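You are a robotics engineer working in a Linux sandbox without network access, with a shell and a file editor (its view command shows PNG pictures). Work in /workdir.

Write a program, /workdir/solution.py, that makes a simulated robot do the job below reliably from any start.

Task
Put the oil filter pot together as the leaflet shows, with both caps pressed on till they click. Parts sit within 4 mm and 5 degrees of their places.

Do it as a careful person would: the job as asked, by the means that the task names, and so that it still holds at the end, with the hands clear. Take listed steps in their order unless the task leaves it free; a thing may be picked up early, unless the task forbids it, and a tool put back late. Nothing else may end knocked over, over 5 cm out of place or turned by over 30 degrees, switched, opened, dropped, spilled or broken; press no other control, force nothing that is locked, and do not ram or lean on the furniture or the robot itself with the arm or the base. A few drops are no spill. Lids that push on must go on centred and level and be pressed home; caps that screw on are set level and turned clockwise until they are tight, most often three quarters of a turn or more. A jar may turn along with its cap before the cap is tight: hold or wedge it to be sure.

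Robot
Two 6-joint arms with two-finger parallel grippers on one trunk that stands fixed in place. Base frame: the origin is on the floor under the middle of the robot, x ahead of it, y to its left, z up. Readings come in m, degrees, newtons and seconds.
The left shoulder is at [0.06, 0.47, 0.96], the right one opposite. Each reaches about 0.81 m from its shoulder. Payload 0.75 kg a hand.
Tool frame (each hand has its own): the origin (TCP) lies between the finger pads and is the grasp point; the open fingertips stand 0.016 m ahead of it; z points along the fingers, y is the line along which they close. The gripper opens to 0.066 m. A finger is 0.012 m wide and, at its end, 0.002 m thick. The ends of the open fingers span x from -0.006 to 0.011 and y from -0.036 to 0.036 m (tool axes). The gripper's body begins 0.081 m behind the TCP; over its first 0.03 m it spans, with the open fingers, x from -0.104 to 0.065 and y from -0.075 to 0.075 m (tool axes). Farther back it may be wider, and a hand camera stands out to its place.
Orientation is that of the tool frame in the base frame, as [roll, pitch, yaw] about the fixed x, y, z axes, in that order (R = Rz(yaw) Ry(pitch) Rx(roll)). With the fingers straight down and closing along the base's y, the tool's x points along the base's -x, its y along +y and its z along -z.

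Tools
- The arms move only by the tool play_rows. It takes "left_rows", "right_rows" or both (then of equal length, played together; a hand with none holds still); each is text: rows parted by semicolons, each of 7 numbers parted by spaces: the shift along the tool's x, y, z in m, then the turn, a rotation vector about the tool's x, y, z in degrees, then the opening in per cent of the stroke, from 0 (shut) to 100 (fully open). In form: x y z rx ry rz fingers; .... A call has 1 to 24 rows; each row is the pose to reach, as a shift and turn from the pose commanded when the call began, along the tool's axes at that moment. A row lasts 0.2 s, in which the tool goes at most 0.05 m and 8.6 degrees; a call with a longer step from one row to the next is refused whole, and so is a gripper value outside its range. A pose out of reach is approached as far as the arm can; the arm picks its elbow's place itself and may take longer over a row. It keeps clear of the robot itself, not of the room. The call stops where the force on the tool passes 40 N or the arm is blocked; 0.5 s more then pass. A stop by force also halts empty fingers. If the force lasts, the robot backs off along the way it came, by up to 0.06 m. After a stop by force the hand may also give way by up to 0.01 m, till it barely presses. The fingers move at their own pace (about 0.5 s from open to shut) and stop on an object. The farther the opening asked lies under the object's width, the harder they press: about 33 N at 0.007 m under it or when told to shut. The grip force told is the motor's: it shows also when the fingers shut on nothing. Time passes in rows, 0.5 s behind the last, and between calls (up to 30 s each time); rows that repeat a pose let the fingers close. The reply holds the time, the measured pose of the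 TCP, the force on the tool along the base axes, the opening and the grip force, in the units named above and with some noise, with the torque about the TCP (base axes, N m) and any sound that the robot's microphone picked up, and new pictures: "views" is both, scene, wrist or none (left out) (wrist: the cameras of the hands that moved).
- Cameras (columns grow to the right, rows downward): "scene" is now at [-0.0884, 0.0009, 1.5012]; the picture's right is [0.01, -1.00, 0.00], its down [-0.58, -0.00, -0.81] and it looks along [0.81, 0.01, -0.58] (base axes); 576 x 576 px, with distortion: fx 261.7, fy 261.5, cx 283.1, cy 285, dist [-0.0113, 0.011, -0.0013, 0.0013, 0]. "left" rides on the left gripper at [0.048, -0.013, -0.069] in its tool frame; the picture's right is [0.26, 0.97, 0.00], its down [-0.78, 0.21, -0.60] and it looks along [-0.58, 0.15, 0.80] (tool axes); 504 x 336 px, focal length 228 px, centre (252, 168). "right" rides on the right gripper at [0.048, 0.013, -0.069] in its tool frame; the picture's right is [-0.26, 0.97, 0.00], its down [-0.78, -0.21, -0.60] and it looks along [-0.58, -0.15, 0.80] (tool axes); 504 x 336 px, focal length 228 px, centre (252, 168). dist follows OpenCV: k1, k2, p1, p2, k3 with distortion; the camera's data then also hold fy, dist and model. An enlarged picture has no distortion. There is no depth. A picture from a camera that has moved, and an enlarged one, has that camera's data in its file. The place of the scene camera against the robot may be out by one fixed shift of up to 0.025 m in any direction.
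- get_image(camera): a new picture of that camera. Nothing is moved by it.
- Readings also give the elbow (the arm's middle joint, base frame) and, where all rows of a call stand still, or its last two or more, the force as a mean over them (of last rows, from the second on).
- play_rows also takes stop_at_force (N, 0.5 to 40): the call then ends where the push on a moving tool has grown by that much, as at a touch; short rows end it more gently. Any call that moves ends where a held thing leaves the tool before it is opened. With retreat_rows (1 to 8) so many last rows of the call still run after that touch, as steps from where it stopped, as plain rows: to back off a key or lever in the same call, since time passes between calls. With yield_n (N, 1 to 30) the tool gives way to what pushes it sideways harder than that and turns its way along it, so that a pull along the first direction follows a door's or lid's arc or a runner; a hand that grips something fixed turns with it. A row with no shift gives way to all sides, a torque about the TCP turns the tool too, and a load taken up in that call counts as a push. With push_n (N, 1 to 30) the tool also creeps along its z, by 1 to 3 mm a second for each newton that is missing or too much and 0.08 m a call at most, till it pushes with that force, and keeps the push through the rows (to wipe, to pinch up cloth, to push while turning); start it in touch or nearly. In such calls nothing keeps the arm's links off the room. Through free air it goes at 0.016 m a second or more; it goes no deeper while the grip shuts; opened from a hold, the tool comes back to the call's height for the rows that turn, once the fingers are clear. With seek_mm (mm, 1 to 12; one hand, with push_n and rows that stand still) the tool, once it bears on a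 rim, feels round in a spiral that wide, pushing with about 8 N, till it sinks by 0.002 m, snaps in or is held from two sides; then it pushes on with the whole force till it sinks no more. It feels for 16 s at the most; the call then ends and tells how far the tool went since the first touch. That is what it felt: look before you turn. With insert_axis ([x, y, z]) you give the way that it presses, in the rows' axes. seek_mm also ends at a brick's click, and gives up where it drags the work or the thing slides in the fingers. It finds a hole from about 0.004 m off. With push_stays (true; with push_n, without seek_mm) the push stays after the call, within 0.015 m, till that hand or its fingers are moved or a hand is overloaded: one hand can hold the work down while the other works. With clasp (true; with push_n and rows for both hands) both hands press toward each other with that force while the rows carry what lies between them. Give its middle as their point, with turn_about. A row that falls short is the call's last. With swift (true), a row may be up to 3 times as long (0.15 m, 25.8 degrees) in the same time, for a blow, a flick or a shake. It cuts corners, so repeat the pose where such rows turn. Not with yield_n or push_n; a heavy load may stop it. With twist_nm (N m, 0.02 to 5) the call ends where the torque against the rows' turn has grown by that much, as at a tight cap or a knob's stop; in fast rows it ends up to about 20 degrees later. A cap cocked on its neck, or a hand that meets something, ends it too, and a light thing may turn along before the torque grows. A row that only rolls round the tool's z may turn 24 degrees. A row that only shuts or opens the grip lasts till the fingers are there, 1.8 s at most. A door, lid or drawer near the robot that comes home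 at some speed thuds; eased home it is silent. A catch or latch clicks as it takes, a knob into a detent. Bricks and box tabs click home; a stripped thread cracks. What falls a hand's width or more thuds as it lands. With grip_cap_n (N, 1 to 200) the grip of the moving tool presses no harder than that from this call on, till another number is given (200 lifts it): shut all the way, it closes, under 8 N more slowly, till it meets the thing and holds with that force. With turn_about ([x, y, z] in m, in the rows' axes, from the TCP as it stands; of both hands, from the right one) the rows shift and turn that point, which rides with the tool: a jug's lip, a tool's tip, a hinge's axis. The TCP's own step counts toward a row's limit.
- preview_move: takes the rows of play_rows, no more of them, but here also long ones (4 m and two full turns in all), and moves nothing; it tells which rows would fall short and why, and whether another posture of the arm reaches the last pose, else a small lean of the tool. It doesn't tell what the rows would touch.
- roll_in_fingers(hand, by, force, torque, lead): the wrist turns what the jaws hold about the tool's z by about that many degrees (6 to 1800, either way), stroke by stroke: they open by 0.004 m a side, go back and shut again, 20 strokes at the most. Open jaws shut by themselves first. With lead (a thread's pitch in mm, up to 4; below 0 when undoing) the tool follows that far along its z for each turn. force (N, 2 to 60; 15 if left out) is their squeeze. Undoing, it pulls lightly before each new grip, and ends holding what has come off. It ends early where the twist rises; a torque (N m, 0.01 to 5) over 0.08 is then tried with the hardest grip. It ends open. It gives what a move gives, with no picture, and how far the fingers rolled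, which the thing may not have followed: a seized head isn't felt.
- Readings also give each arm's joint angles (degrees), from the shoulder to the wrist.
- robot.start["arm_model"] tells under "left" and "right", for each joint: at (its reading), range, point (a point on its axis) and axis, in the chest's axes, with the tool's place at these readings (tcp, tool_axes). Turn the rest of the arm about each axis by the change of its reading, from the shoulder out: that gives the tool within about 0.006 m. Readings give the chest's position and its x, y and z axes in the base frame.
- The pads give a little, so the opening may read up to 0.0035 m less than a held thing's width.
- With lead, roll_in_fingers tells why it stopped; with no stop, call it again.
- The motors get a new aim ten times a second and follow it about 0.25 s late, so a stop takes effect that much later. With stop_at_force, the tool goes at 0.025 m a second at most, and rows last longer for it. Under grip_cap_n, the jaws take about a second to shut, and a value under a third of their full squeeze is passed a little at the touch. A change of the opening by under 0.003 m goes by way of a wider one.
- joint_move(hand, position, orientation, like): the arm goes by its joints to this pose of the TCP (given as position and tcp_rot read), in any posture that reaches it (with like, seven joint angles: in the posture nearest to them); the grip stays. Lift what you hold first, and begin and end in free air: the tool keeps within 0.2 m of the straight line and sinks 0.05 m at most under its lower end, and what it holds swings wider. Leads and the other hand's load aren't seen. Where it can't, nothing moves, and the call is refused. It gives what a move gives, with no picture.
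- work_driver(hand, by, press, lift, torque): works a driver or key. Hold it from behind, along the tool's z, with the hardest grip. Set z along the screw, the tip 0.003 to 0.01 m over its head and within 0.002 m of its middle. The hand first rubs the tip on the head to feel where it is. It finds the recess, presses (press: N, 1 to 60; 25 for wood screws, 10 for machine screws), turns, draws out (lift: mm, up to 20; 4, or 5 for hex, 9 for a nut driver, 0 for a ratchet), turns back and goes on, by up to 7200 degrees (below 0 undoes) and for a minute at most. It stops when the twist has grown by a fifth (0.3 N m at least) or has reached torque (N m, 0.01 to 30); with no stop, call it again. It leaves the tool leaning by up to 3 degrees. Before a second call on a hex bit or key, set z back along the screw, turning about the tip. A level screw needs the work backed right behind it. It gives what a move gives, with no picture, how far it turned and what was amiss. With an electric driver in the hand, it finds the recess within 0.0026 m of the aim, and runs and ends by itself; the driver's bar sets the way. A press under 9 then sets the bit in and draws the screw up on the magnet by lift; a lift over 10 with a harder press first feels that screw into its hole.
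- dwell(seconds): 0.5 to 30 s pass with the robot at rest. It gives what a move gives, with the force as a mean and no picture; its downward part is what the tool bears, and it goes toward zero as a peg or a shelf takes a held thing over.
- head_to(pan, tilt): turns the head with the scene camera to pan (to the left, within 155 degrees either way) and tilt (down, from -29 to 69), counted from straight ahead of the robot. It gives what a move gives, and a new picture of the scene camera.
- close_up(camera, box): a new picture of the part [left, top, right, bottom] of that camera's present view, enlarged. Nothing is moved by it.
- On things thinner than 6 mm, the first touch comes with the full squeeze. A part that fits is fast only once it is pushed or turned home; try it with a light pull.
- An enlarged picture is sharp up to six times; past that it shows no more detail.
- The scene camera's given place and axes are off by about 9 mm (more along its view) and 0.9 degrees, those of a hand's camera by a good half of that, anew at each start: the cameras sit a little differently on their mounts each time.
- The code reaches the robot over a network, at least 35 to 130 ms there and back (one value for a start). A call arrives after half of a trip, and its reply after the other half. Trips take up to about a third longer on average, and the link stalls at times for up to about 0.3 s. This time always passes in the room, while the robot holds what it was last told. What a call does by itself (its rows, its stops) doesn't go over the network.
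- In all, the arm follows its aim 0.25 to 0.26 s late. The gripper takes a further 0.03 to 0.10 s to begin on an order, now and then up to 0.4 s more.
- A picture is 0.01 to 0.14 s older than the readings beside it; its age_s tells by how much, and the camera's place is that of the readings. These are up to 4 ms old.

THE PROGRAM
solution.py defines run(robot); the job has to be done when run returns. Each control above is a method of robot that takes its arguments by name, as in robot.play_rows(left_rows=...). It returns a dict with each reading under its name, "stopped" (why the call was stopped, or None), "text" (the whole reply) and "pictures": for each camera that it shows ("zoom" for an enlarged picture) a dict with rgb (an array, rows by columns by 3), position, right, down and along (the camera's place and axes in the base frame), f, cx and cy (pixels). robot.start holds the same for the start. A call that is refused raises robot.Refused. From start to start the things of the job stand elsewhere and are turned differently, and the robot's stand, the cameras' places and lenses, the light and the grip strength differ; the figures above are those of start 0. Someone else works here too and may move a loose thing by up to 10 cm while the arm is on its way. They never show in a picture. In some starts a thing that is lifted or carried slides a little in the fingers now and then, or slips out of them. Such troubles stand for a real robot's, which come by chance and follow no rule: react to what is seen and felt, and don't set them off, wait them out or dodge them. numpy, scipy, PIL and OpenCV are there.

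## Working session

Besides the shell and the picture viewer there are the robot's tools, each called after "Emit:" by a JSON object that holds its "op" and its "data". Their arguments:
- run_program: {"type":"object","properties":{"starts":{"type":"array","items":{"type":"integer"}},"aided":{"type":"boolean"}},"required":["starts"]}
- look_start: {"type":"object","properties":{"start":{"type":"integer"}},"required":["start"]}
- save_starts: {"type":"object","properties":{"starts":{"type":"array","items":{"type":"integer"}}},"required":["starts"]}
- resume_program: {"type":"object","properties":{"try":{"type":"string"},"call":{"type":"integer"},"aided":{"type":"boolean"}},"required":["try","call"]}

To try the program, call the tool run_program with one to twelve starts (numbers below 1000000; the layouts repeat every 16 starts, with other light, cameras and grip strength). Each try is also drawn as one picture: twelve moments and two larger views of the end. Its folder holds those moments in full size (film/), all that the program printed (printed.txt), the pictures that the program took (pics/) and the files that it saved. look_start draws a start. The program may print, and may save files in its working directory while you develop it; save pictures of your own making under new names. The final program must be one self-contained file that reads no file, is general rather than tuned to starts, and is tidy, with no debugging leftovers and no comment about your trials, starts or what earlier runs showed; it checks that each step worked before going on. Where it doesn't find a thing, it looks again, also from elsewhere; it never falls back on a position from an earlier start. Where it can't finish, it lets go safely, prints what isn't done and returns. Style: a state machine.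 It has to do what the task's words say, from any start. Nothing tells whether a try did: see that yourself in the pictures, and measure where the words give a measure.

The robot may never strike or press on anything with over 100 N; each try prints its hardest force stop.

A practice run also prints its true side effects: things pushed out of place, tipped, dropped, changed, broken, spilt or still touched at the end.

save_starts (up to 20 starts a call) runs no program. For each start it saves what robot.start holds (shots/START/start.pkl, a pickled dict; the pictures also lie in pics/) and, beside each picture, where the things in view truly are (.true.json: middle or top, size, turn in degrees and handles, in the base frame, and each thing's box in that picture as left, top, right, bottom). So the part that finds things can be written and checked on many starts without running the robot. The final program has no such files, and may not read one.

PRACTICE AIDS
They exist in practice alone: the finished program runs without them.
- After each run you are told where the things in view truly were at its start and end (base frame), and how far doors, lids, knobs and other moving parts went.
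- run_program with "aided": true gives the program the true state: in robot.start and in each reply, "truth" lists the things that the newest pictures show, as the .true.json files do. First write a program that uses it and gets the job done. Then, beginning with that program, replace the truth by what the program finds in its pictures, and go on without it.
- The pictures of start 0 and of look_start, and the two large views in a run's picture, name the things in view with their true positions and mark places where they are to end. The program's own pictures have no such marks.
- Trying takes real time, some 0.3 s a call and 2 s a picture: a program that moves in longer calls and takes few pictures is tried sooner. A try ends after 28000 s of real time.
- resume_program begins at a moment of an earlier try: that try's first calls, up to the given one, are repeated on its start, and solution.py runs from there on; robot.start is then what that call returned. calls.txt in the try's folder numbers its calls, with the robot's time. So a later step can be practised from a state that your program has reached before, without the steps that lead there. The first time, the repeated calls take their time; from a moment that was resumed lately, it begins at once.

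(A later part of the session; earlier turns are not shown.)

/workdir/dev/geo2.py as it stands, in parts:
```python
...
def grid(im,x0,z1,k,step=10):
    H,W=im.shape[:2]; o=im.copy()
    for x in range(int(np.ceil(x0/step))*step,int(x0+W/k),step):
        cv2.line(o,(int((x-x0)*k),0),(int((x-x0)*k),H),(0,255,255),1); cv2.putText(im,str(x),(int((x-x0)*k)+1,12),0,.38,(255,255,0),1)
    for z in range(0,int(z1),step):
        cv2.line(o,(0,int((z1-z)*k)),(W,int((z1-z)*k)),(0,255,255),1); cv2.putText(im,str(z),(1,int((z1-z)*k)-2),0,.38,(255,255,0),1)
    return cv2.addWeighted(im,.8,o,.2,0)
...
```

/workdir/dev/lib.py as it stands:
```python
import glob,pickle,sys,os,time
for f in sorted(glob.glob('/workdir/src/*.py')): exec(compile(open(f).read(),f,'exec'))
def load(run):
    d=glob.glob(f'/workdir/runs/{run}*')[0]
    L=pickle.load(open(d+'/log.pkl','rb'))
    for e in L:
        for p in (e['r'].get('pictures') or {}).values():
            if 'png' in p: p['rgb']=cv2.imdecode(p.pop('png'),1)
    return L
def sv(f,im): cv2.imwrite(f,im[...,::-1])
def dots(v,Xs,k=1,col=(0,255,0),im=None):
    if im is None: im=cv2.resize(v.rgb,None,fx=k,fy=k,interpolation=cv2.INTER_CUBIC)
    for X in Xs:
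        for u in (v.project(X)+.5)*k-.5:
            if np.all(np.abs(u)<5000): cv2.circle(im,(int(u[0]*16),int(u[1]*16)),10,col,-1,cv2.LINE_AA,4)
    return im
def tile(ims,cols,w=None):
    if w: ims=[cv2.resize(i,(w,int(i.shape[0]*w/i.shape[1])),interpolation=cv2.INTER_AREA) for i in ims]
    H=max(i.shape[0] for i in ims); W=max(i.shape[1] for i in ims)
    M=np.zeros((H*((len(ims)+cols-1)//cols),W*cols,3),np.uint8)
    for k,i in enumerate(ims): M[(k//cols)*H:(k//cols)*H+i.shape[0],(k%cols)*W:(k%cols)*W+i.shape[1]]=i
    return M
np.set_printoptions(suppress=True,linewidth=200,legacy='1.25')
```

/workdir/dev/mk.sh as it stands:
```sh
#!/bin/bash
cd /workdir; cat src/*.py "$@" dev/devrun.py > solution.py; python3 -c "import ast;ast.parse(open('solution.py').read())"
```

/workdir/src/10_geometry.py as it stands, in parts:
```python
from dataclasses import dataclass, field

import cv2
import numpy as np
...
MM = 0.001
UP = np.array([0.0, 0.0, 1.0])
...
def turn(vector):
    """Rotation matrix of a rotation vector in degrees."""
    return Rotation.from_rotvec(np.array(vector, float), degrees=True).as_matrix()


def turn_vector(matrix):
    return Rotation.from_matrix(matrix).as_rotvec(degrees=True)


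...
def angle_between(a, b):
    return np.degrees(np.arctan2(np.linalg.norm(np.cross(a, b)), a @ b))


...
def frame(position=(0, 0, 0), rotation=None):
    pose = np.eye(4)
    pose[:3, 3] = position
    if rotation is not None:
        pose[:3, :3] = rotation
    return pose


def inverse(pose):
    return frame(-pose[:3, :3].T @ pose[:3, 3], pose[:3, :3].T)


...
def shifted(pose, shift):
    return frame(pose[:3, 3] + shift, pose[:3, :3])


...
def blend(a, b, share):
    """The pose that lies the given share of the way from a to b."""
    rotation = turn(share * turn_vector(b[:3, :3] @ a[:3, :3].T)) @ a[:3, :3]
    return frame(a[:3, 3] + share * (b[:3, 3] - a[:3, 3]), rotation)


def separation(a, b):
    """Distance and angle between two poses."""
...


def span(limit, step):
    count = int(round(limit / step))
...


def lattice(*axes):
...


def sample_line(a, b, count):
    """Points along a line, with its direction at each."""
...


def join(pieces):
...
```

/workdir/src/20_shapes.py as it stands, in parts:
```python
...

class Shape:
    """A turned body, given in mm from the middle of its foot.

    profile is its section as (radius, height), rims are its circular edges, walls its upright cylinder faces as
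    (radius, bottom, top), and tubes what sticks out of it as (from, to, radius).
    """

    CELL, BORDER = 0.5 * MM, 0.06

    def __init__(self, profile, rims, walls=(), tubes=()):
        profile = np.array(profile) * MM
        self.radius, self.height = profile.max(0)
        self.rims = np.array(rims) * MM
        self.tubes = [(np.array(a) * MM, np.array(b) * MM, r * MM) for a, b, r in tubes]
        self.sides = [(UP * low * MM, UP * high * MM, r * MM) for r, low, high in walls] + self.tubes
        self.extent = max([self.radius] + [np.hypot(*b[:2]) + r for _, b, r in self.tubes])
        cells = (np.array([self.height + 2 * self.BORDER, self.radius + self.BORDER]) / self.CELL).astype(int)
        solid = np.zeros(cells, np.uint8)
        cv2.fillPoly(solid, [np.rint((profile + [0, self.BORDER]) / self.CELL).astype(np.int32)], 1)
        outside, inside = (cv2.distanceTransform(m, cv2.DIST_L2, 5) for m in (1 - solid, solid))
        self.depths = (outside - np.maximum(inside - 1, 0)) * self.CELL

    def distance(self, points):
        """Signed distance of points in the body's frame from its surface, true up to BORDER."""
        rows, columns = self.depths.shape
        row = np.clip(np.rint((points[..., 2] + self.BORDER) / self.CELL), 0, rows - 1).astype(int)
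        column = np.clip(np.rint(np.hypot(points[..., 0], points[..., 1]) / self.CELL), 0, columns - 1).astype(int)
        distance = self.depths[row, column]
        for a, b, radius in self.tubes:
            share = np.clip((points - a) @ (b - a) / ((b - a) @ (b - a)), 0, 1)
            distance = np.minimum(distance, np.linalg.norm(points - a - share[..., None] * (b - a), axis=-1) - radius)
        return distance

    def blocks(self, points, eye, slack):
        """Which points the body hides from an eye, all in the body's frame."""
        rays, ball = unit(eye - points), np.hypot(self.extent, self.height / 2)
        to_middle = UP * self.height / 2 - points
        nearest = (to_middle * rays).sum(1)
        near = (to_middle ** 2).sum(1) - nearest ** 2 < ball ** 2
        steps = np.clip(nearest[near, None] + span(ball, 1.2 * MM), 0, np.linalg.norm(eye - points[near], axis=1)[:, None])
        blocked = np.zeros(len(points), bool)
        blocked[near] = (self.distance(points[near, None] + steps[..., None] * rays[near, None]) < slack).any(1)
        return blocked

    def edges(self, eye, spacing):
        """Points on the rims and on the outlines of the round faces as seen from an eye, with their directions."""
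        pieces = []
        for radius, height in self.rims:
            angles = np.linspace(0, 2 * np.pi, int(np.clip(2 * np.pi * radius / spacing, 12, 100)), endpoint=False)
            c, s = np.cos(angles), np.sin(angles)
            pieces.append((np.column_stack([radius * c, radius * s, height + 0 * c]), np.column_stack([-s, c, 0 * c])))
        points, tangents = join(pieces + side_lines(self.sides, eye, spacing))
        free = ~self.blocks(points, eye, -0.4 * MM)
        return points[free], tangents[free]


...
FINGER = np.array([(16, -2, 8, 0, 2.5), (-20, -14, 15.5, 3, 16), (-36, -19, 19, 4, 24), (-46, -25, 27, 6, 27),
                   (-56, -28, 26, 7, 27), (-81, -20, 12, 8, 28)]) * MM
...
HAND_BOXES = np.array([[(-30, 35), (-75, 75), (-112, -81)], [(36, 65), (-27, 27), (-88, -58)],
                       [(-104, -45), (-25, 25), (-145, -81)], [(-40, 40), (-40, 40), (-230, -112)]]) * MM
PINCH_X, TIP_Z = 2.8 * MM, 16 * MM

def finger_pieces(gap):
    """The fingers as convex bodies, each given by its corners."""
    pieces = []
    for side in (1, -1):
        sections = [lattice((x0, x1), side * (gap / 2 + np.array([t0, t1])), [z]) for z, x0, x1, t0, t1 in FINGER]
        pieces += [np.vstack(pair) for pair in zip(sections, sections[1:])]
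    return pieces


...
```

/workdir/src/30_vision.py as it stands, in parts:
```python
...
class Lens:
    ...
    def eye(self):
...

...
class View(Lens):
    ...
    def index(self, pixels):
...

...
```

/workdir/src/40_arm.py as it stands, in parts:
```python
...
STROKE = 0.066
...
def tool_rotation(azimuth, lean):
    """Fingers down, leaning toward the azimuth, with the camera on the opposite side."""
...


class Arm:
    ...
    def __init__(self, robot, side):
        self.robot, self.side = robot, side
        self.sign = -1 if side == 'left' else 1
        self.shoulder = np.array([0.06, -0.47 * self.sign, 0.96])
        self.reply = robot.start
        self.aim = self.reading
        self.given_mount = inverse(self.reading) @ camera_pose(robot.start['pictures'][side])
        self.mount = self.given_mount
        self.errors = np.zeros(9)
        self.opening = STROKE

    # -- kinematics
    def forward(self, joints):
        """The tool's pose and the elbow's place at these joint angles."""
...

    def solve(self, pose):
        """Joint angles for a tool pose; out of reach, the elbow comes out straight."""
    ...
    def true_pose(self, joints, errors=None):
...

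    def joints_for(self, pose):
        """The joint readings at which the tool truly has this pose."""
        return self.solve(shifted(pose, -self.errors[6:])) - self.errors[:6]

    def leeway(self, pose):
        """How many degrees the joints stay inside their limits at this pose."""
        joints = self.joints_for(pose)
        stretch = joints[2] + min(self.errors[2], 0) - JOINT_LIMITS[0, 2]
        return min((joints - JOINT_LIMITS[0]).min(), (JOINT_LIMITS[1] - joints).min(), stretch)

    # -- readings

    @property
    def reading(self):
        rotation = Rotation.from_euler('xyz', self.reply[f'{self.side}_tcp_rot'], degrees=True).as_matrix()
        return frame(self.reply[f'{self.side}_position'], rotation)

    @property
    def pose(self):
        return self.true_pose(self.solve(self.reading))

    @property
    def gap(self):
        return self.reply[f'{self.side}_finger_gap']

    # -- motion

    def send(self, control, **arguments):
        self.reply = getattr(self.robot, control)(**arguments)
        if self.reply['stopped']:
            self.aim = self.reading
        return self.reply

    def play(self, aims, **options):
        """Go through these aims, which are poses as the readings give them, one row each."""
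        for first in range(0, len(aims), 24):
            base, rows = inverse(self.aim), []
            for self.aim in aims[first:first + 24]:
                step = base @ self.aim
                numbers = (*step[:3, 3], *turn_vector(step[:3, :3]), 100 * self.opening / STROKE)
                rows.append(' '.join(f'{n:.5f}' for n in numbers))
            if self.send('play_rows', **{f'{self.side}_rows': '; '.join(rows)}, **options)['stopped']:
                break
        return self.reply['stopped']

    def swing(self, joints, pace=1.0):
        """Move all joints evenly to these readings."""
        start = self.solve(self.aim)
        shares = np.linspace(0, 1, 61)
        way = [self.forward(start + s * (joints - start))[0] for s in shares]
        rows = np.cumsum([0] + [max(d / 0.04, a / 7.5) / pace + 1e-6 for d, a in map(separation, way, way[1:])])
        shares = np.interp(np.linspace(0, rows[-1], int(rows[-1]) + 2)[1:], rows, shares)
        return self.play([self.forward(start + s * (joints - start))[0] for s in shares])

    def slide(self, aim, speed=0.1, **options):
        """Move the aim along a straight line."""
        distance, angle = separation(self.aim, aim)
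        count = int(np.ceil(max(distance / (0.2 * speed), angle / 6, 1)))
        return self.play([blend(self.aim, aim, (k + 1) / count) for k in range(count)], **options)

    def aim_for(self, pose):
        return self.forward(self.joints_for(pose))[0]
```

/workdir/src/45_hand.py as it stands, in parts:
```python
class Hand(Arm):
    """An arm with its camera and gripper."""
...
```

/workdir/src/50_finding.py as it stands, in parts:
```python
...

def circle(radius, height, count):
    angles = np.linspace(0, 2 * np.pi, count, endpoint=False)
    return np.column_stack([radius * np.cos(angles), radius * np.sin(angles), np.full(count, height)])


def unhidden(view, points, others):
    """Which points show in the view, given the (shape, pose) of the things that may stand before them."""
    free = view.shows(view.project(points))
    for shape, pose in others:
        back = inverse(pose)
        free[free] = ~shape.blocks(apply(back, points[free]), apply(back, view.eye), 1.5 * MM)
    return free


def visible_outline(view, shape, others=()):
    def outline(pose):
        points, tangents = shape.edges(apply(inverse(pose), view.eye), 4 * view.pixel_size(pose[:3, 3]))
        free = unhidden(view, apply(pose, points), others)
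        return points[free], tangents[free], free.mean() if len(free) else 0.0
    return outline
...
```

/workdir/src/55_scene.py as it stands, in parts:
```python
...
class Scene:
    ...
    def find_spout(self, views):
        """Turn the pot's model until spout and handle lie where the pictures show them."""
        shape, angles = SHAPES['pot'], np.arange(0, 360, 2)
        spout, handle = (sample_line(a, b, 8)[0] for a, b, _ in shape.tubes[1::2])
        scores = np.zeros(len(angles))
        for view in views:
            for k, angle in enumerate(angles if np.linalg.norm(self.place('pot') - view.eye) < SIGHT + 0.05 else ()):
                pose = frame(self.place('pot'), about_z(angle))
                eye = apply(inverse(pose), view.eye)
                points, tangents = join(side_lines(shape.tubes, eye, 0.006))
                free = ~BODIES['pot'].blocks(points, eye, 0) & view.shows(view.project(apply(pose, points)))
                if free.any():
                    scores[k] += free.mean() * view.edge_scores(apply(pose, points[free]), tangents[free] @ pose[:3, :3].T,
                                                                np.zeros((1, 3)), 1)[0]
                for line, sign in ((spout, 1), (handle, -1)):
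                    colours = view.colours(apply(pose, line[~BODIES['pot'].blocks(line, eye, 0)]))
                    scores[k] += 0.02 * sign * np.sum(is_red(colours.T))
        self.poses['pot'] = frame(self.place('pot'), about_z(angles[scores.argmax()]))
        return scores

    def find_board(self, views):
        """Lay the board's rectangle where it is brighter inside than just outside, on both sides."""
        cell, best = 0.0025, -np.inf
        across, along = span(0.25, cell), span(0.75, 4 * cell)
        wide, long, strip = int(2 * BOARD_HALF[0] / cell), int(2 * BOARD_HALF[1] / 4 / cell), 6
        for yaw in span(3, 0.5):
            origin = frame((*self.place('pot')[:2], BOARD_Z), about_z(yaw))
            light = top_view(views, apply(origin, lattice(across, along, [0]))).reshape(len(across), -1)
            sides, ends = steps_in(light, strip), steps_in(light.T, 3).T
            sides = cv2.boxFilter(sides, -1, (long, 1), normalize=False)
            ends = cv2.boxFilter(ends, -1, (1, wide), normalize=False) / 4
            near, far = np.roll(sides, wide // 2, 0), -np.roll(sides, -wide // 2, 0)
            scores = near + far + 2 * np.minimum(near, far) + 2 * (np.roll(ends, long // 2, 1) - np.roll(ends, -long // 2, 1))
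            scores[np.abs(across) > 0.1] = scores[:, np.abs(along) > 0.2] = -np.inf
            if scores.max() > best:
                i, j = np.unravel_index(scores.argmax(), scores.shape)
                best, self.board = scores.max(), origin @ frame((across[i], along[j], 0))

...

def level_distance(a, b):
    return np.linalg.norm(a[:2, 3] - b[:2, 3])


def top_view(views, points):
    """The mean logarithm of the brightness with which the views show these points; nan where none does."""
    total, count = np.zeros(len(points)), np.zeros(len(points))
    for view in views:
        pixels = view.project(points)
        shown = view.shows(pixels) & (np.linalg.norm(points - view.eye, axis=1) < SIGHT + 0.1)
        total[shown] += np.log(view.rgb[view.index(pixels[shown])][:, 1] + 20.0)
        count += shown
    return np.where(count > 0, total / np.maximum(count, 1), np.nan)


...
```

View /tmp/a.png

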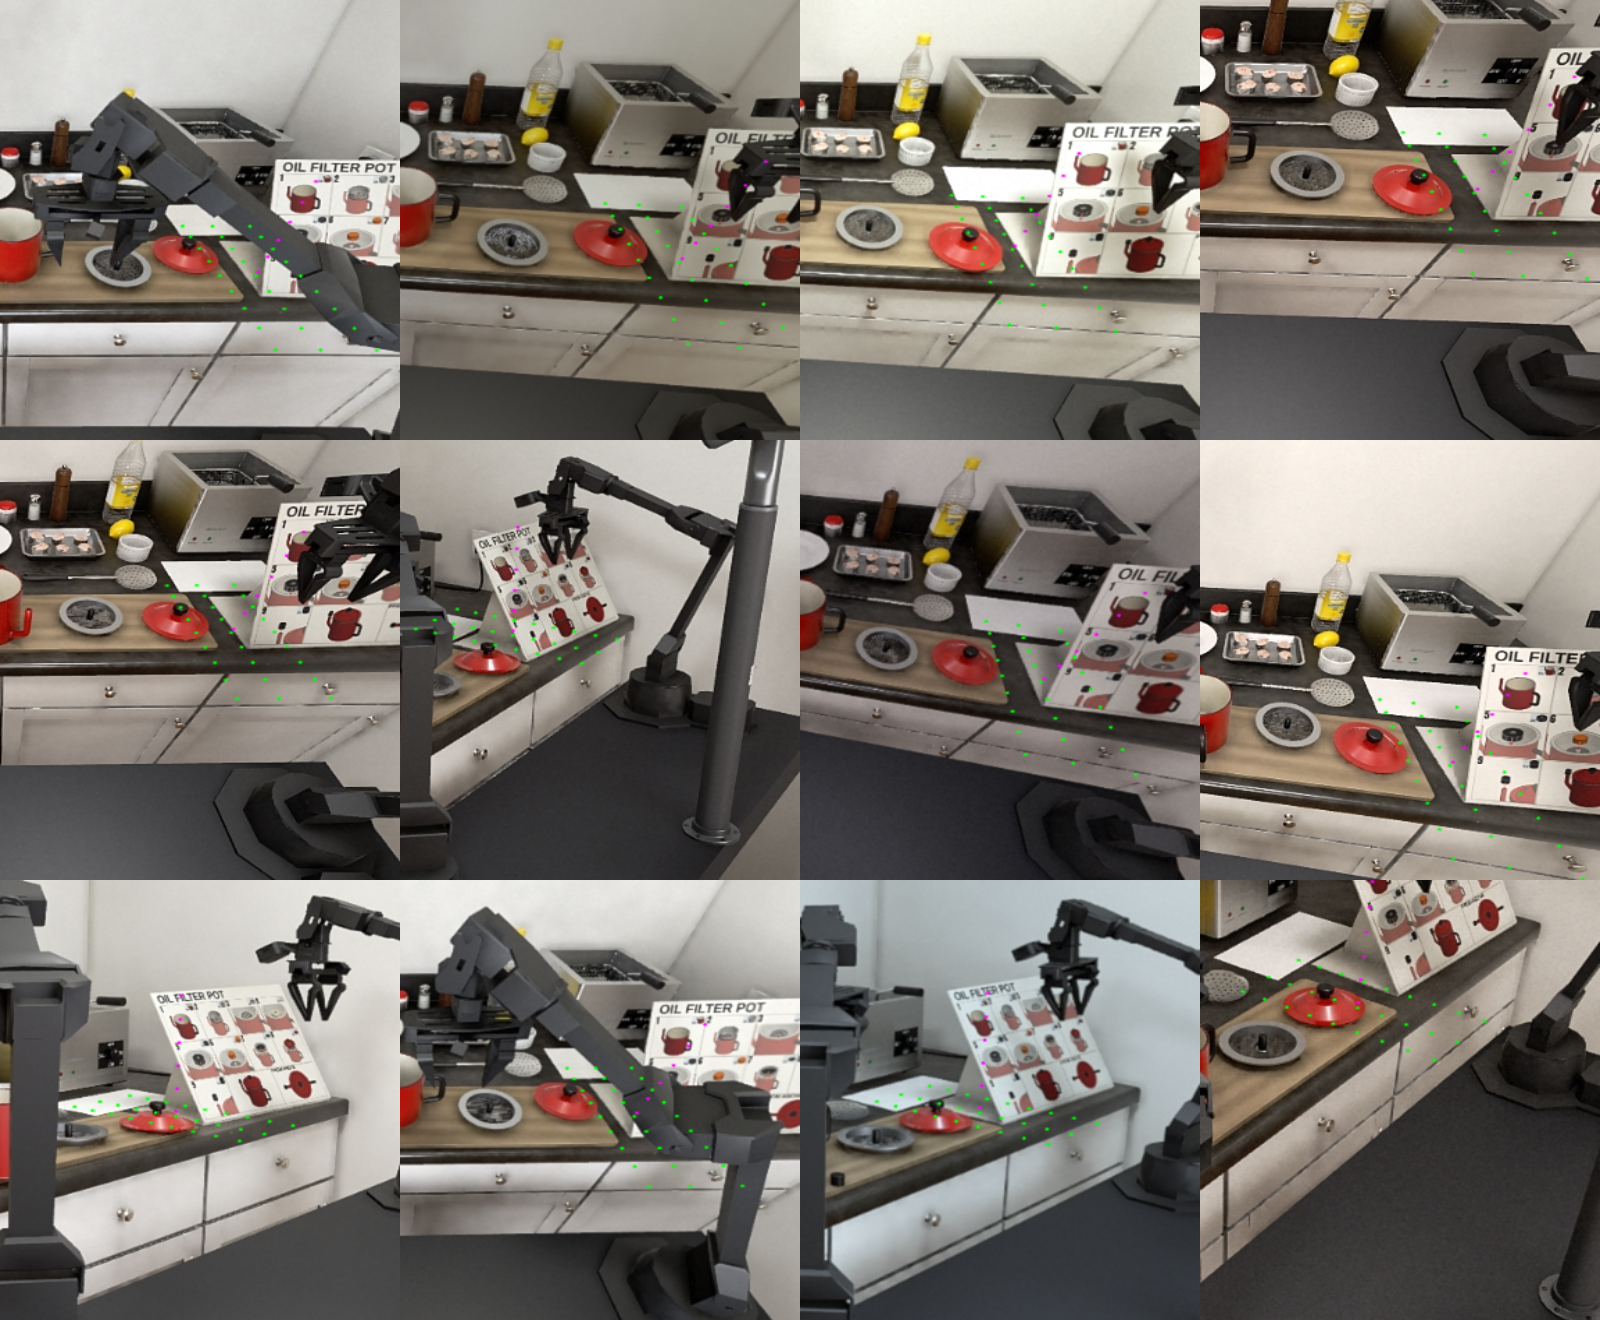

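```bash
cd /workdir && python3 - <<'E'
import re
s=open('src/20_shapes.py').read()
s=s.replace('''class Shape:
    """A turned body, given in mm from the middle of its foot.
''','''class Body:
    """A solid that lies within a ball round its middle. Points are given in its own frame."""

    middle, ball = np.zeros(3), 0.0

    def distance(self, points):
        raise NotImplementedError

    def blocks(self, points, eyes, slack, step=1.2 * MM):
        """Which points the body hides from an eye, or each from its own."""
        lengths = np.linalg.norm(eyes - points, axis=1)
        rays, to_middle = (eyes - points) / lengths[:, None], self.middle - points
        nearest = (to_middle * rays).sum(1)
        near = ((to_middle ** 2).sum(1) - nearest ** 2 < self.ball ** 2) & (nearest > -self.ball)
        steps = np.clip(nearest[near, None] + span(self.ball, step), 0, lengths[near, None])
        blocked = np.zeros(len(points), bool)
        blocked[near] = (self.distance(points[near, None] + steps[..., None] * rays[near, None]) < slack).any(1)
        return blocked


class Shape(Body):
    """A turned body, given in mm from the middle of its foot.
''')
a=s.index('    def blocks(self, points, eye, slack):\n        """Which points the body hides from an eye, all')
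b=s.index('    def edges(self')
s=s[:a]+s[b:]
s=s.replace('''        cells = (np.array([self.height''','''        self.middle, self.ball = UP * self.height / 2, np.hypot(self.extent, self.height / 2)
        self.skin = np.vstack([circle(r, z, int(r / 0.002) + 6) for r, z in profile if r > 0.7 * self.radius]
                              + [sample_line(a, b, 6)[0] for a, b, _ in self.tubes])
        cells = (np.array([self.height''')
s=s.replace('''"""Signed distance of points in the body's frame from its surface, true up to BORDER."""''','''"""Signed distance from the surface, true up to BORDER."""''')
s=s.replace('''def finger_pieces(gap):''','''class HandShape(Body):
    """A hand with its fingers some way apart. skin holds points on its surface, and padding their margins."""

    middle, ball = np.array([0, 0, -0.1]), 0.145

    def __init__(self, gap):
        self.gap = gap
        depths = np.arange(TIP_Z, FINGER[-1, 0], -0.005)
        x0, x1, t0, t1 = self.section(depths)
        fingers = np.vstack([np.column_stack([x, side * (gap / 2 + t), depths]) for side in (1, -1)
                             for x, t in ((x0, t0), (x0, t1), (x1, t0), (x1, t1), ((x0 + x1) / 2, t1))])
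        grids = [lattice(*[np.linspace(a, b, int((b - a) / 0.018) + 2) for a, b in box]) for box in HAND_BOXES]
        body = np.vstack([grid[box_distance(grid, box) > -1e-6] for grid, box in zip(grids, HAND_BOXES)])
        self.skin, self.padding = np.vstack([fingers, body]), np.r_[np.zeros(len(fingers)), np.full(len(body), 4 * MM)]

    @staticmethod
    def section(depths):
        return [np.interp(-depths, -FINGER[:, 0], column) for column in FINGER.T[1:]]

    def distance(self, points):
        x, out, z = points[..., 0], np.abs(points[..., 1]) - self.gap / 2, points[..., 2]
        x0, x1, t0, t1 = self.section(z)
        fingers = np.maximum.reduce([x0 - x, x - x1, t0 - out, out - t1, z - TIP_Z, FINGER[-1, 0] - z])
        return np.minimum.reduce([fingers] + [box_distance(points, box) for box in HAND_BOXES])


@lru_cache(maxsize=None)
def hand_shape(millimetres):
    return HandShape(millimetres * MM)


def finger_pieces(gap):''')
open('src/20_shapes.py','w').write(s)
s=open('src/10_geometry.py').read()
s=s.replace('from dataclasses import dataclass, field\n','from dataclasses import dataclass\nfrom functools import lru_cache\n')
s+='''

def circle(radius, height, count):
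    angles = np.linspace(0, 2 * np.pi, count, endpoint=False)
    return np.column_stack([radius * np.cos(angles), radius * np.sin(angles), np.full(count, height)])


def box_distance(points, box):
    """At least how far points lie outside a box, which is given by its bounds along each axis."""
    return np.maximum.reduce([np.abs(points[..., k] - (a + b) / 2) - (b - a) / 2 for k, (a, b) in enumerate(box)])


def level_distance(a, b):
    return np.linalg.norm(a[:2, 3] - b[:2, 3])


def tilt_of(pose):
    return angle_between(pose[:3, 2], UP)
'''
open('src/10_geometry.py','w').write(s)
s=open('src/50_finding.py').read()
a=s.index('def circle('); b=s.index('def unhidden'); s=s[:a]+s[b:]
open('src/50_finding.py','w').write(s)
s=open('src/55_scene.py').read()
a=s.index('def level_distance('); b=s.index('def top_view'); s=s[:a]+s[b:]
s=s.replace("        return scores\n\n    def find_board","\n    def find_board")
open('src/55_scene.py','w').write(s)

s=open('src/40_arm.py').read()
a=s.index('    # -- readings')
s=s[:a]+'''    # -- readings

    @property
    def reading(self):
        rotation = Rotation.from_euler('xyz', self.reply[f'{self.side}_tcp_rot'], degrees=True).as_matrix()
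        return frame(self.reply[f'{self.side}_position'], rotation)

    @property
    def joints(self):
        return self.solve(self.reading)

    @property
    def pose(self):
        return self.true_pose(self.joints)

    @property
    def gap(self):
        return self.reply[f'{self.side}_finger_gap']

    @property
    def force(self):
        return np.array(self.reply[f'{self.side}_ft_force'])

    # -- motion. Friction holds a joint still while its command crosses a dead band; slack tells where in that band,
    # -- from -1 to 1, each command stands, so that a command that turns round can be led across it.

    def play(self, steps, **options):
        """Play these poses, given from the commanded one, as rows. Tells why the call was stopped, if it was."""
        rows = [' '.join(f'{n:.5f}' for n in (*step[:3, 3], *turn_vector(step[:3, :3]), 100 * self.opening / STROKE))
                for step in steps]
        self.reply = self.robot.play_rows(**{f'{self.side}_rows': '; '.join(rows)}, **options)
        return self.reply['stopped']

    def track(self, way, **options):
        """Lead the joints through these readings, one row each."""
        last = self.joints
        for first in range(0, len(way), 24):
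            base, steps = inverse(self.forward(last + self.band * self.slack)[0]), []
            for joints in way[first:first + 24]:
                self.slack, last = np.clip(self.slack + np.clip((joints - last) / 0.04, -1, 1), -1, 1), joints
                steps.append(base @ self.forward(joints + self.band * self.slack)[0])
            if self.play(steps, **options):
                break
        return self.reply['stopped']

    def swing(self, corners, pace=1.0):
        """Move the joints evenly from one set of readings to the next."""
        corners = np.array([self.joints, *corners])

        def between(shares):
            return np.column_stack([np.interp(shares, np.arange(len(corners)), column) for column in corners.T])

        shares = np.linspace(0, len(corners) - 1, 40 * len(corners))
        way = [self.forward(joints)[0] for joints in between(shares)]
        rows = np.cumsum([0] + [max(d / 0.03, a / 5.5) / pace + 1e-6 for d, a in map(separation, way, way[1:])])
        return self.track(between(np.interp(np.linspace(0, rows[-1], int(rows[-1]) + 3)[1:], rows, shares)))

    def slide(self, goal, speed=0.08, **options):
        """Move the tool along a straight line."""
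        start = self.pose
        distance, angle = separation(start, goal)
        count = int(np.ceil(max(distance / (0.2 * speed), angle / 4, 2)))
        return self.track([self.joints_for(blend(start, goal, (k + 1) / count)) for k in range(count)], **options)

    def settle(self, goal, within=0.7 * MM, tries=4):
        """Move the tool to a pose near by, and correct it till it is there."""
        for _ in range(tries):
            distance, angle = separation(self.pose, goal)
            if (distance < within and angle < 1) or self.slide(goal):
                break

    def set_fingers(self, opening):
        self.opening = opening
        self.play([np.eye(4)])

    def measure_friction(self):
        """Move every joint back and forth: what it falls short by on turning round is its dead band."""
        start, self.band, moved = self.joints, np.zeros(6), []
        away = np.array([2.0, -3.5, -3.5, 2.0, 3.0, 3.0])
        for step in (away, -away, away):
            before = self.joints
            self.track([before + step / 3, before + 2 * step / 3, before + step])
            moved.append(np.abs(self.joints - before))
        self.band = np.clip(0.9 * (np.abs(away) - np.mean(moved[1:], 0)) / 2, 0, 1.3)
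'''
s=s.replace("        self.aim = self.reading\n","")
s=s.replace("        self.opening = STROKE\n","        self.band, self.slack = np.zeros(6), np.zeros(6)\n        self.opening = STROKE\n")
s=s.replace("start, self.band, moved = self.joints, np.zeros(6), []","self.band, moved = np.zeros(6), []")
open('src/40_arm.py','w').write(s)
E
cat > dev/e6.py <<'E'

def run(robot):
    L = Hand(robot, 'left'); rng = np.random.default_rng(1)
    for P in (frame((0.42, 0.42, 1.17), tool_rotation(-90, 0)), frame((0.46, 0.08, 1.1), tool_rotation(-45, 25))):
        L.swing([L.joints_for(P)]); L.measure_friction(); print('band', L.band.round(2))
    for P in (P, frame((0.45, 0.3, 1.05), tool_rotation(-20, 10))):
      L.swing([L.joints_for(P)])
      for k in range(6):
        G = shifted(P, rng.uniform(-1, 1, 3) * (0.02 if k < 2 else 0.003)); out = []
        for i in range(4):
            L.slide(G); out.append(((L.pose - G)[:3, 3] * 1000).round(1).tolist() + [round(separation(L.pose, G)[1], 1)])
        print(out)
E
dev/mk.sh dev/e6.py
```

```text
(no output)
```

Emit:
{"op": "run_program", "data": {"starts": [14,3]}}

```text
start 14: the program ran to its end; ended at 65 s after 58 calls; force stops 0; side effects: none; picture: runs/011_start14/film.png
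truly, at the start (base frame, m): oil filter pot middle [0.454, -0.022, 0.988], turned -90.0 degrees; filter bowl middle [0.502, 0.381, 0.962], turned 78.0 degrees; support disc middle [0.39, 0.155, 0.93], turned -90.0 degrees; felt filter ring middle [0.551, 0.229, 0.927], turned 156.0 degrees; charcoal cartridge middle [0.39, 0.245, 0.935], turned -90.0 degrees; mesh strainer middle [0.437, -0.238, 0.941], turned -90.0 degrees; oil pot lid middle [0.469, -0.422, 0.951], turned -81.0 degrees; clamp cap middle [0.37, 0.309, 0.933], turned 77.0 degrees; spout cap middle [0.557, 0.152, 0.923], turned 63.0 degrees; oil pot board middle [0.439, -0.02, 0.92], turned -90.0 degrees
truly, at the end (base frame, m): oil filter pot middle [0.454, -0.022, 0.988], turned -90.0 degrees; filter bowl middle [0.502, 0.381, 0.962], turned 78.0 degrees; support disc middle [0.39, 0.155, 0.93], turned -90.0 degrees; felt filter ring middle [0.551, 0.229, 0.927], turned 156.0 degrees; charcoal cartridge middle [0.39, 0.245, 0.935], turned -90.0 degrees; mesh strainer middle [0.437, -0.238, 0.941], turned -90.0 degrees; oil pot lid middle [0.469, -0.422, 0.951], turned -81.0 degrees; clamp cap middle [0.37, 0.309, 0.933], turned 77.0 degrees; spout cap middle [0.557, 0.152, 0.923], turned 63.0 degrees; fork middle [0.645, 0.375, 0.925], turned 78.0 degrees; utensil drawer middle [0.527, 0.232, 0.772], slid to 0.0 (shut 0.0, open 0.38); tongs middle [0.65, 0.095, 0.929], turned -86.0 degrees; oil pot board middle [0.439, -0.02, 0.92], turned -90.0 degrees
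truly, parts that move: utensil drawer slides from 0 (shut) to 380 (open) mm: 0 at the start, 0 to 0 on the way, 0 at the end
band [0.1  0.7  0.22 0.16 0.12 0.16]
band [0.05 0.93 0.16 0.22 0.   0.1 ]
[[-1.8, 0.1, 0.9, np.float64(0.2)], [1.3, 1.3, -4.2, np.float64(0.3)], [0.9, -1.1, -2.3, np.float64(0.4)], [1.1, 0.6, 1.0, np.float64(0.5)]]
[[0.8, -1.8, -2.2, np.float64(0.3)], [0.6, 0.1, 3.7, np.float64(0.3)], [-2.8, -0.7, 1.4, np.float64(0.6)], [-0.0, 0.0, -5.7, np.float64(0.7)]]
[[1.7, 1.4, 7.7, np.float64(0.6)], [0.2, -0.3, -0.5, np.float64(0.4)], [1.0, 0.6, -3.5, np.float64(0.3)], [-1.2, -1.4, -1.4, np.float64(0.3)]]
[[-1.3, 0.1, 4.2, np.float64(0.3)], [-0.6, -0.0, -2.8, np.float64(0.2)], [-0.2, 0.2, -3.1, np.float64(0.3)], [-0.6, -1.1, 2.0, np.float64(0.5)]]
[[0.4, 0.4, 2.2, np.float64(0.3)], [1.6, 1.4, 0.4, np.float64(0.5)], [-0.1, -0.3, -2.8, np.float64(0.6)], [-0.5, -0.7, 4.5, np.float64(0.8)]]
[[0.4, -0.8, -6.1, np.float64(0.8)], [0.1, 1.1, 2.8, np.float64(0.2)], [-0.1, -1.1, 0.2, np.float64(0.4)], [0.4, -0.2, -2.0, np.float64(0.3)]]
[[-1.9, 1.2, -1.6, np.float64(0.3)], [0.1, -1.6, -3.6, np.float64(0.9)], [-1.0, 0.5, 4.1, np.float64(0.2)], [1.6, -1.7, -0.7, np.float64(0.3)]]
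[[-1.4, -0.8, -0.7, np.float64(0.2)], [0.2, 1.1, -1.3, np.float64(0.2)], [0.8, 1.3, 1.5, np.float64(0.2)], [0.6, 0.2, 4.0, np.float64(0.7)]]
[[0.6, -1.6, -4.5, np.float64(0.5)], [0.1, 1.1, 0.9, np.float64(0.4)], [-0.1, -0.0, -2.1, np.float64(0.2)], [-2.6, 0.7, 2.5, np.float64(0.2)]]
[[0.5, 0.6, 1.5, np.float64(0.3)], [0.1, -0.6, 1.4, np.float64(0.3)], [-0.5, -2.3, 1.7, np.float64(0.7)], [1.0, 2.5, -1.5, np.float64(0.5)]]
[[-0.2, 0.1, -5.6, np.float64(1.0)], [-0.8, 1.4, 2.5, np.float64(0.3)], [0.9, -1.4, -2.9, np.float64(0.3)], [-0.7, -1.8, 2.2, np.float64(0.3)]]
[[0.7, -0.6, -0.9, np.float64(0.4)], [1.1, 2.6, -1.1, np.float64(0.5)], [-2.1, 0.8, 4.5, np.float64(0.4)], [0.0, -1.1, -4.6, np.float64(0.9)]]

start 3: the program ran to its end; ended at 67 s after 58 calls; force stops 0; side effects: none; picture: runs/011_start3/film.png
truly, at the start (base frame, m): oil filter pot middle [0.46, 0.118, 0.988], turned -90.0 degrees; filter bowl middle [0.457, 0.583, 0.962], turned 7.0 degrees; support disc middle [0.387, 0.393, 0.93], turned -96.0 degrees; felt filter ring middle [0.517, 0.447, 0.931], turned -177.0 degrees; charcoal cartridge middle [0.564, 0.368, 0.93], turned -61.0 degrees; mesh strainer middle [0.445, -0.098, 0.941], turned -90.0 degrees; oil pot lid middle [0.404, -0.284, 0.951], turned 107.0 degrees; clamp cap middle [0.452, 0.444, 0.933], turned -113.0 degrees; spout cap middle [0.346, 0.196, 0.935], turned -52.0 degrees; oil pot leaflet middle [0.447, -0.607, 1.047], turned -87.0 degrees; oil pot board middle [0.445, 0.12, 0.92], turned -90.0 degrees; tongs middle [0.65, 0.245, 0.929], turned -86.0 degrees; sheet of paper towel middle [0.655, -0.46, 0.914], its own corners [[0.58, -0.32, 0.914], [0.58, -0.6, 0.914], [0.73, -0.6, 0.914], [0.73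, -0.32, 0.915]], 100% lying open
truly, at the end (base frame, m): oil filter pot middle [0.46, 0.118, 0.988], turned -90.0 degrees; filter bowl middle [0.457, 0.583, 0.962], turned 7.0 degrees; support disc middle [0.387, 0.393, 0.93], turned -96.0 degrees; felt filter ring middle [0.517, 0.447, 0.931], turned -177.0 degrees; charcoal cartridge middle [0.564, 0.368, 0.93], turned -61.0 degrees; mesh strainer middle [0.445, -0.098, 0.941], turned -90.0 degrees; oil pot lid middle [0.404, -0.284, 0.951], turned 107.0 degrees; clamp cap middle [0.452, 0.444, 0.933], turned -113.0 degrees; spout cap middle [0.346, 0.196, 0.935], turned -52.0 degrees; oil pot board middle [0.445, 0.12, 0.92], turned -90.0 degrees; tongs middle [0.65, 0.245, 0.929], turned -86.0 degrees; oil pot leaflet middle [0.447, -0.607, 1.047], turned -87.0 degrees; utensil drawer middle [0.527, 0.382, 0.772], slid to 0.0 (shut 0.0, open 0.38); fork middle [0.645, 0.525, 0.925], turned 78.0 degrees; serving plate middle [0.835, 0.225, 0.926], turned -90.0 degrees; sheet of paper towel middle [0.655, -0.46, 0.914], its own corners [[0.58, -0.32, 0.914], [0.58, -0.6, 0.914], [0.73, -0.6, 0.914], [0.73, -0.32, 0.915]], 100% lying open
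truly, parts that move: utensil drawer slides from 0 (shut) to 380 (open) mm: 0 at the start, 0 to 0 on the way, 0 at the end; middle drawer slides from 0 (shut) to 380 (open) mm: 0 at the start, 0 to 0 on the way, 0 at the end
band [0.12 0.55 0.38 0.13 0.16 0.05]
band [0.05 0.92 0.   0.17 0.   0.07]
[[-1.1, -0.7, 2.8, np.float64(0.4)], [0.5, -0.5, -5.7, np.float64(0.6)], [-1.6, 0.3, 5.2, np.float64(1.0)], [0.5, 1.0, -7.9, np.float64(1.1)]]
[[0.7, 0.6, -0.0, np.float64(0.3)], [0.3, -0.2, 2.1, np.float64(0.2)], [0.3, -0.1, 2.5, np.float64(0.5)], [-0.3, -0.1, -3.0, np.float64(0.4)]]
[[-0.3, 0.3, 6.2, np.float64(0.8)], [0.5, -0.4, -1.5, np.float64(0.1)], [0.5, -0.7, -2.8, np.float64(0.1)], [-1.2, 1.9, -0.9, np.float64(0.9)]]
[[0.1, -1.3, 4.7, np.float64(0.5)], [-0.6, -1.0, 0.8, np.float64(0.6)], [-0.7, 0.1, -7.3, np.float64(1.0)], [-0.2, 0.8, 4.0, np.float64(0.6)]]
[[-0.2, -1.3, 1.1, np.float64(0.5)], [1.4, 0.3, -2.1, np.float64(0.2)], [-0.4, 2.4, -0.6, np.float64(0.6)], [-0.8, 0.3, 0.8, np.float64(0.2)]]
[[0.9, -0.7, -3.4, np.float64(0.2)], [-0.5, 0.2, 4.8, np.float64(0.6)], [1.3, -0.9, -3.6, np.float64(0.7)], [-0.4, -1.1, 5.8, np.float64(0.8)]]
[[-0.8, -0.5, -2.1, np.float64(0.2)], [-1.2, 0.6, -6.3, np.float64(1.0)], [-1.4, 0.2, 3.1, np.float64(0.3)], [1.1, -0.5, -3.2, np.float64(0.5)]]
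[[-0.3, 0.5, 3.1, np.float64(0.7)], [0.5, 0.3, -1.8, np.float64(0.4)], [-0.0, 1.3, 1.8, np.float64(0.1)], [0.8, -1.7, -0.0, np.float64(0.2)]]
[[0.5, -1.6, 1.6, np.float64(0.4)], [1.2, -0.5, -0.6, np.float64(0.2)], [-1.2, 1.4, 4.3, np.float64(0.5)], [0.5, 1.0, -3.7, np.float64(0.6)]]
[[-0.5, 0.4, 3.1, np.float64(0.5)], [0.8, -0.6, -3.5, np.float64(0.4)], [-1.3, 0.3, 1.6, np.float64(0.1)], [0.1, -0.5, -3.8, np.float64(0.5)]]
[[-0.5, 0.4, 4.0, np.float64(0.6)], [1.0, 0.1, -3.6, np.float64(0.4)], [-1.5, -0.3, 3.2, np.float64(0.4)], [0.6, 0.3, -2.1, np.float64(0.5)]]
[[-1.4, -0.3, 0.8, np.float64(0.2)], [0.4, -0.5, -2.8, np.float64(0.3)], [0.1, 1.8, 3.4, np.float64(0.4)], [0.5, -1.1, -2.6, np.float64(0.4)]]
```

```bash
cd /workdir/dev && cat > m5.py <<'E'
from lib import *
L=load(sys.argv[1])
class R: start=L[0]['r']
a=Hand(R,'left'); aim=a.reading; pc=a.solve(aim); pq=a.joints
for i,e in enumerate(L):
    rows=e['kw'].get('left_rows')
    if not rows: continue
    W=[aim@frame(r[:3],turn(r[3:6])) for r in [np.array(x.split(),float) for x in rows.split(';')]]; aim=W[-1]; a.reply=e['r']
    c=a.solve(aim); q=a.joints
    f=lambda v:' '.join('%5.2f'%x for x in v)
    if int(sys.argv[2])<=i<int(sys.argv[3]): print(i,len(W),'dc',f(c-pc),'| dq',f(q-pq),'| lead',f(c-q),'| t %.1f'%e['r']['time_s'])
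    pc,pq=c,q
E
python3 m5.py 011_start3 1 34
```

```text
1 18 dc -23.86 10.90 -11.59 -0.12 -0.06 -113.80 | dq -24.06 10.51 -11.01  0.14  0.01 -113.71 | lead  0.21  0.38 -0.58 -0.26 -0.07 -0.09 | t 4.3
2 3 dc  2.02 -3.55 -3.37  1.98  2.94  2.98 | dq  1.84 -1.96 -3.99  1.88  3.21  2.56 | lead  0.38 -1.22  0.04 -0.16 -0.34  0.32 | t 5.5
3 3 dc -2.10  3.55  3.39 -1.90 -2.93 -3.03 | dq -1.78  2.16  2.79 -1.63 -2.75 -2.80 | lead  0.07  0.17  0.64 -0.43 -0.53  0.08 | t 6.7
4 3 dc  2.06 -3.58 -3.36  1.97  2.95  2.98 | dq  1.69 -2.38 -2.53  1.82  2.56  3.00 | lead  0.43 -1.03 -0.19 -0.28 -0.14  0.06 | t 7.8
5 13 dc 34.65 24.35 -9.22 -2.45 -36.41 78.40 | dq 35.16 23.64 -9.99 -2.70 -35.25 78.12 | lead -0.07 -0.32  0.58 -0.03 -1.30  0.34 | t 11.0
6 3 dc  2.02 -3.81 -2.92  1.94  2.71  2.95 | dq  1.91 -1.86 -3.29  1.54  2.40  3.04 | lead  0.04 -2.27  0.95  0.38 -0.99  0.25 | t 12.2
7 3 dc -2.00  3.67  3.21 -1.90 -2.85 -3.00 | dq -1.86  1.41  3.38 -1.62 -3.34 -2.79 | lead -0.11 -0.01  0.78  0.09 -0.51  0.04 | t 13.5
8 3 dc  1.98 -3.58 -3.37  2.01  2.95  2.98 | dq  1.90 -1.49 -3.69  1.65  3.52  2.91 | lead -0.02 -2.10  1.10  0.46 -1.09  0.11 | t 15.0
9 3 dc -2.50  3.43  3.85 -1.11 -3.25 -3.01 | dq -2.51  1.48  4.04 -0.82 -3.65 -2.88 | lead -0.02 -0.15  0.92  0.17 -0.69 -0.02 | t 16.2
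10 2 dc -1.56 -5.95  9.34  1.09 -4.91 -1.76 | dq -1.48 -4.38  9.33  0.93 -4.92 -1.53 | lead -0.09 -1.72  0.93  0.33 -0.69 -0.25 | t 17.2
11 2 dc -0.05  2.08  0.10 -0.55 -0.04 -0.17 | dq  0.08  0.57  0.52 -0.60 -0.32  0.03 | lead -0.23 -0.21  0.51  0.38 -0.41 -0.46 | t 18.4
12 2 dc -0.17 -2.24 -0.35  0.75  0.26 -0.23 | dq -0.21 -1.14  0.05  0.85 -0.17 -0.76 | lead -0.19 -1.30  0.12  0.28  0.01  0.07 | t 19.4
13 2 dc  0.17  2.62 -0.41 -0.78  0.42  0.68 | dq -0.03  1.33 -0.07 -0.50  0.62  0.54 | lead  0.01 -0.01 -0.22  0.00 -0.19  0.20 | t 20.4
14 3 dc  0.93  9.17 -18.58 -0.36  8.30  0.97 | dq  0.91  9.12 -18.43 -0.57  8.20  1.06 | lead  0.03  0.04 -0.37  0.22 -0.09  0.11 | t 21.6
15 2 dc  0.01 -0.11  0.00  0.57  0.01 -0.25 | dq -0.04  0.64 -1.59  0.35  1.16 -0.15 | lead  0.07 -0.70  1.22  0.44 -1.24  0.01 | t 22.5
16 2 dc  0.04 -2.43  1.66 -0.45 -1.18  0.11 | dq  0.02 -0.93  1.73 -0.09 -1.51  0.02 | lead  0.08 -2.20  1.15  0.08 -0.91  0.10 | t 23.5
17 2 dc  0.03  2.18 -0.23 -0.02  0.40  0.05 | dq  0.06  0.38  0.18 -0.05  0.34  0.05 | lead  0.05 -0.41  0.74  0.11 -0.86  0.10 | t 24.5
18 2 dc  0.67 -6.99  7.51 -0.29 -2.78  0.66 | dq  0.62 -5.60  7.26 -0.13 -2.87  0.56 | lead  0.11 -1.80  0.99 -0.05 -0.77  0.20 | t 25.5
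19 2 dc  0.06  2.36  0.16 -0.13  0.13  0.07 | dq  0.02  0.43  0.62 -0.08 -0.35 -0.06 | lead  0.14  0.13  0.53 -0.10 -0.29  0.34 | t 26.5
20 2 dc  0.03  0.04 -0.38 -0.06  0.45  0.13 | dq  0.03  0.07  0.12 -0.01 -0.09  0.02 | lead  0.15  0.10  0.02 -0.15  0.25  0.44 | t 27.5
21 2 dc  0.01 -0.66 -0.53 -0.05  0.55  0.11 | dq  0.03 -0.01 -0.56 -0.27  1.27  0.62 | lead  0.13 -0.54  0.04  0.08 -0.47 -0.07 | t 28.5
22 2 dc  0.20 -2.68  2.46  0.47 -1.69 -0.44 | dq  0.28 -1.31  1.40  0.16 -1.29 -0.14 | lead  0.05 -1.91  1.11  0.38 -0.87 -0.37 | t 29.4
23 2 dc -0.18 -0.11  0.96 -0.15 -0.34 -0.16 | dq  0.01 -0.29  1.19  0.05 -0.69 -0.55 | lead -0.15 -1.73  0.88  0.18 -0.52  0.02 | t 30.4
24 2 dc -0.09  2.01 -0.20 -0.29  0.33  0.53 | dq -0.05  0.49  0.42 -0.07  0.38  0.32 | lead -0.18 -0.22  0.26 -0.04 -0.57  0.22 | t 31.4
25 2 dc -0.04 -2.24 -0.50 -0.02 -0.11  0.07 | dq -0.01 -0.74 -0.60 -0.21 -0.17  0.30 | lead -0.21 -1.72  0.36  0.15 -0.51 -0.02 | t 32.4
26 2 dc -0.18  2.52 -0.18  0.60  0.02 -0.55 | dq -0.17  0.54 -0.05  0.51 -0.38 -0.52 | lead -0.22  0.26  0.23  0.23 -0.11 -0.04 | t 33.4
27 2 dc -0.03  0.09 -0.06 -0.57  0.36  0.25 | dq -0.11  0.18  0.22 -0.35 -0.01  0.15 | lead -0.14  0.18 -0.05  0.01  0.25  0.06 | t 34.4
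28 2 dc  0.19 -1.91 -0.32  0.44  0.39 -0.09 | dq -0.03 -0.07 -0.35  0.00  1.02 -0.02 | lead  0.07 -1.66 -0.03  0.45 -0.38 -0.00 | t 35.4
29 2 dc  0.11 -0.01  0.07  0.10 -0.66 -0.02 | dq  0.14  0.04 -0.22  0.13 -0.21 -0.08 | lead  0.05 -1.70  0.26  0.42 -0.82  0.05 | t 36.4
30 2 dc  0.26  2.86 -1.60 -0.49  0.38  0.43 | dq  0.22  1.23 -1.29 -0.09  0.07  0.22 | lead  0.09 -0.07 -0.05  0.02 -0.51  0.27 | t 37.4
31 2 dc  0.02 -2.18 -0.05 -0.06  0.18  0.13 | dq  0.06 -0.67 -0.28 -0.07  0.15 -0.02 | lead  0.05 -1.58  0.19  0.04 -0.48  0.42 | t 38.5
32 2 dc -0.06  2.29  0.03  0.12  0.13  0.14 | dq  0.01  1.21 -0.67 -0.17  0.67  0.58 | lead -0.02 -0.49  0.89  0.33 -1.02 -0.02 | t 39.4
33 2 dc -0.12 -2.72  0.90  0.45 -0.63 -0.59 | dq -0.02 -1.04  0.26  0.44 -0.62 -0.54 | lead -0.12 -2.17  1.53  0.34 -1.03 -0.07 | t 40.4
```

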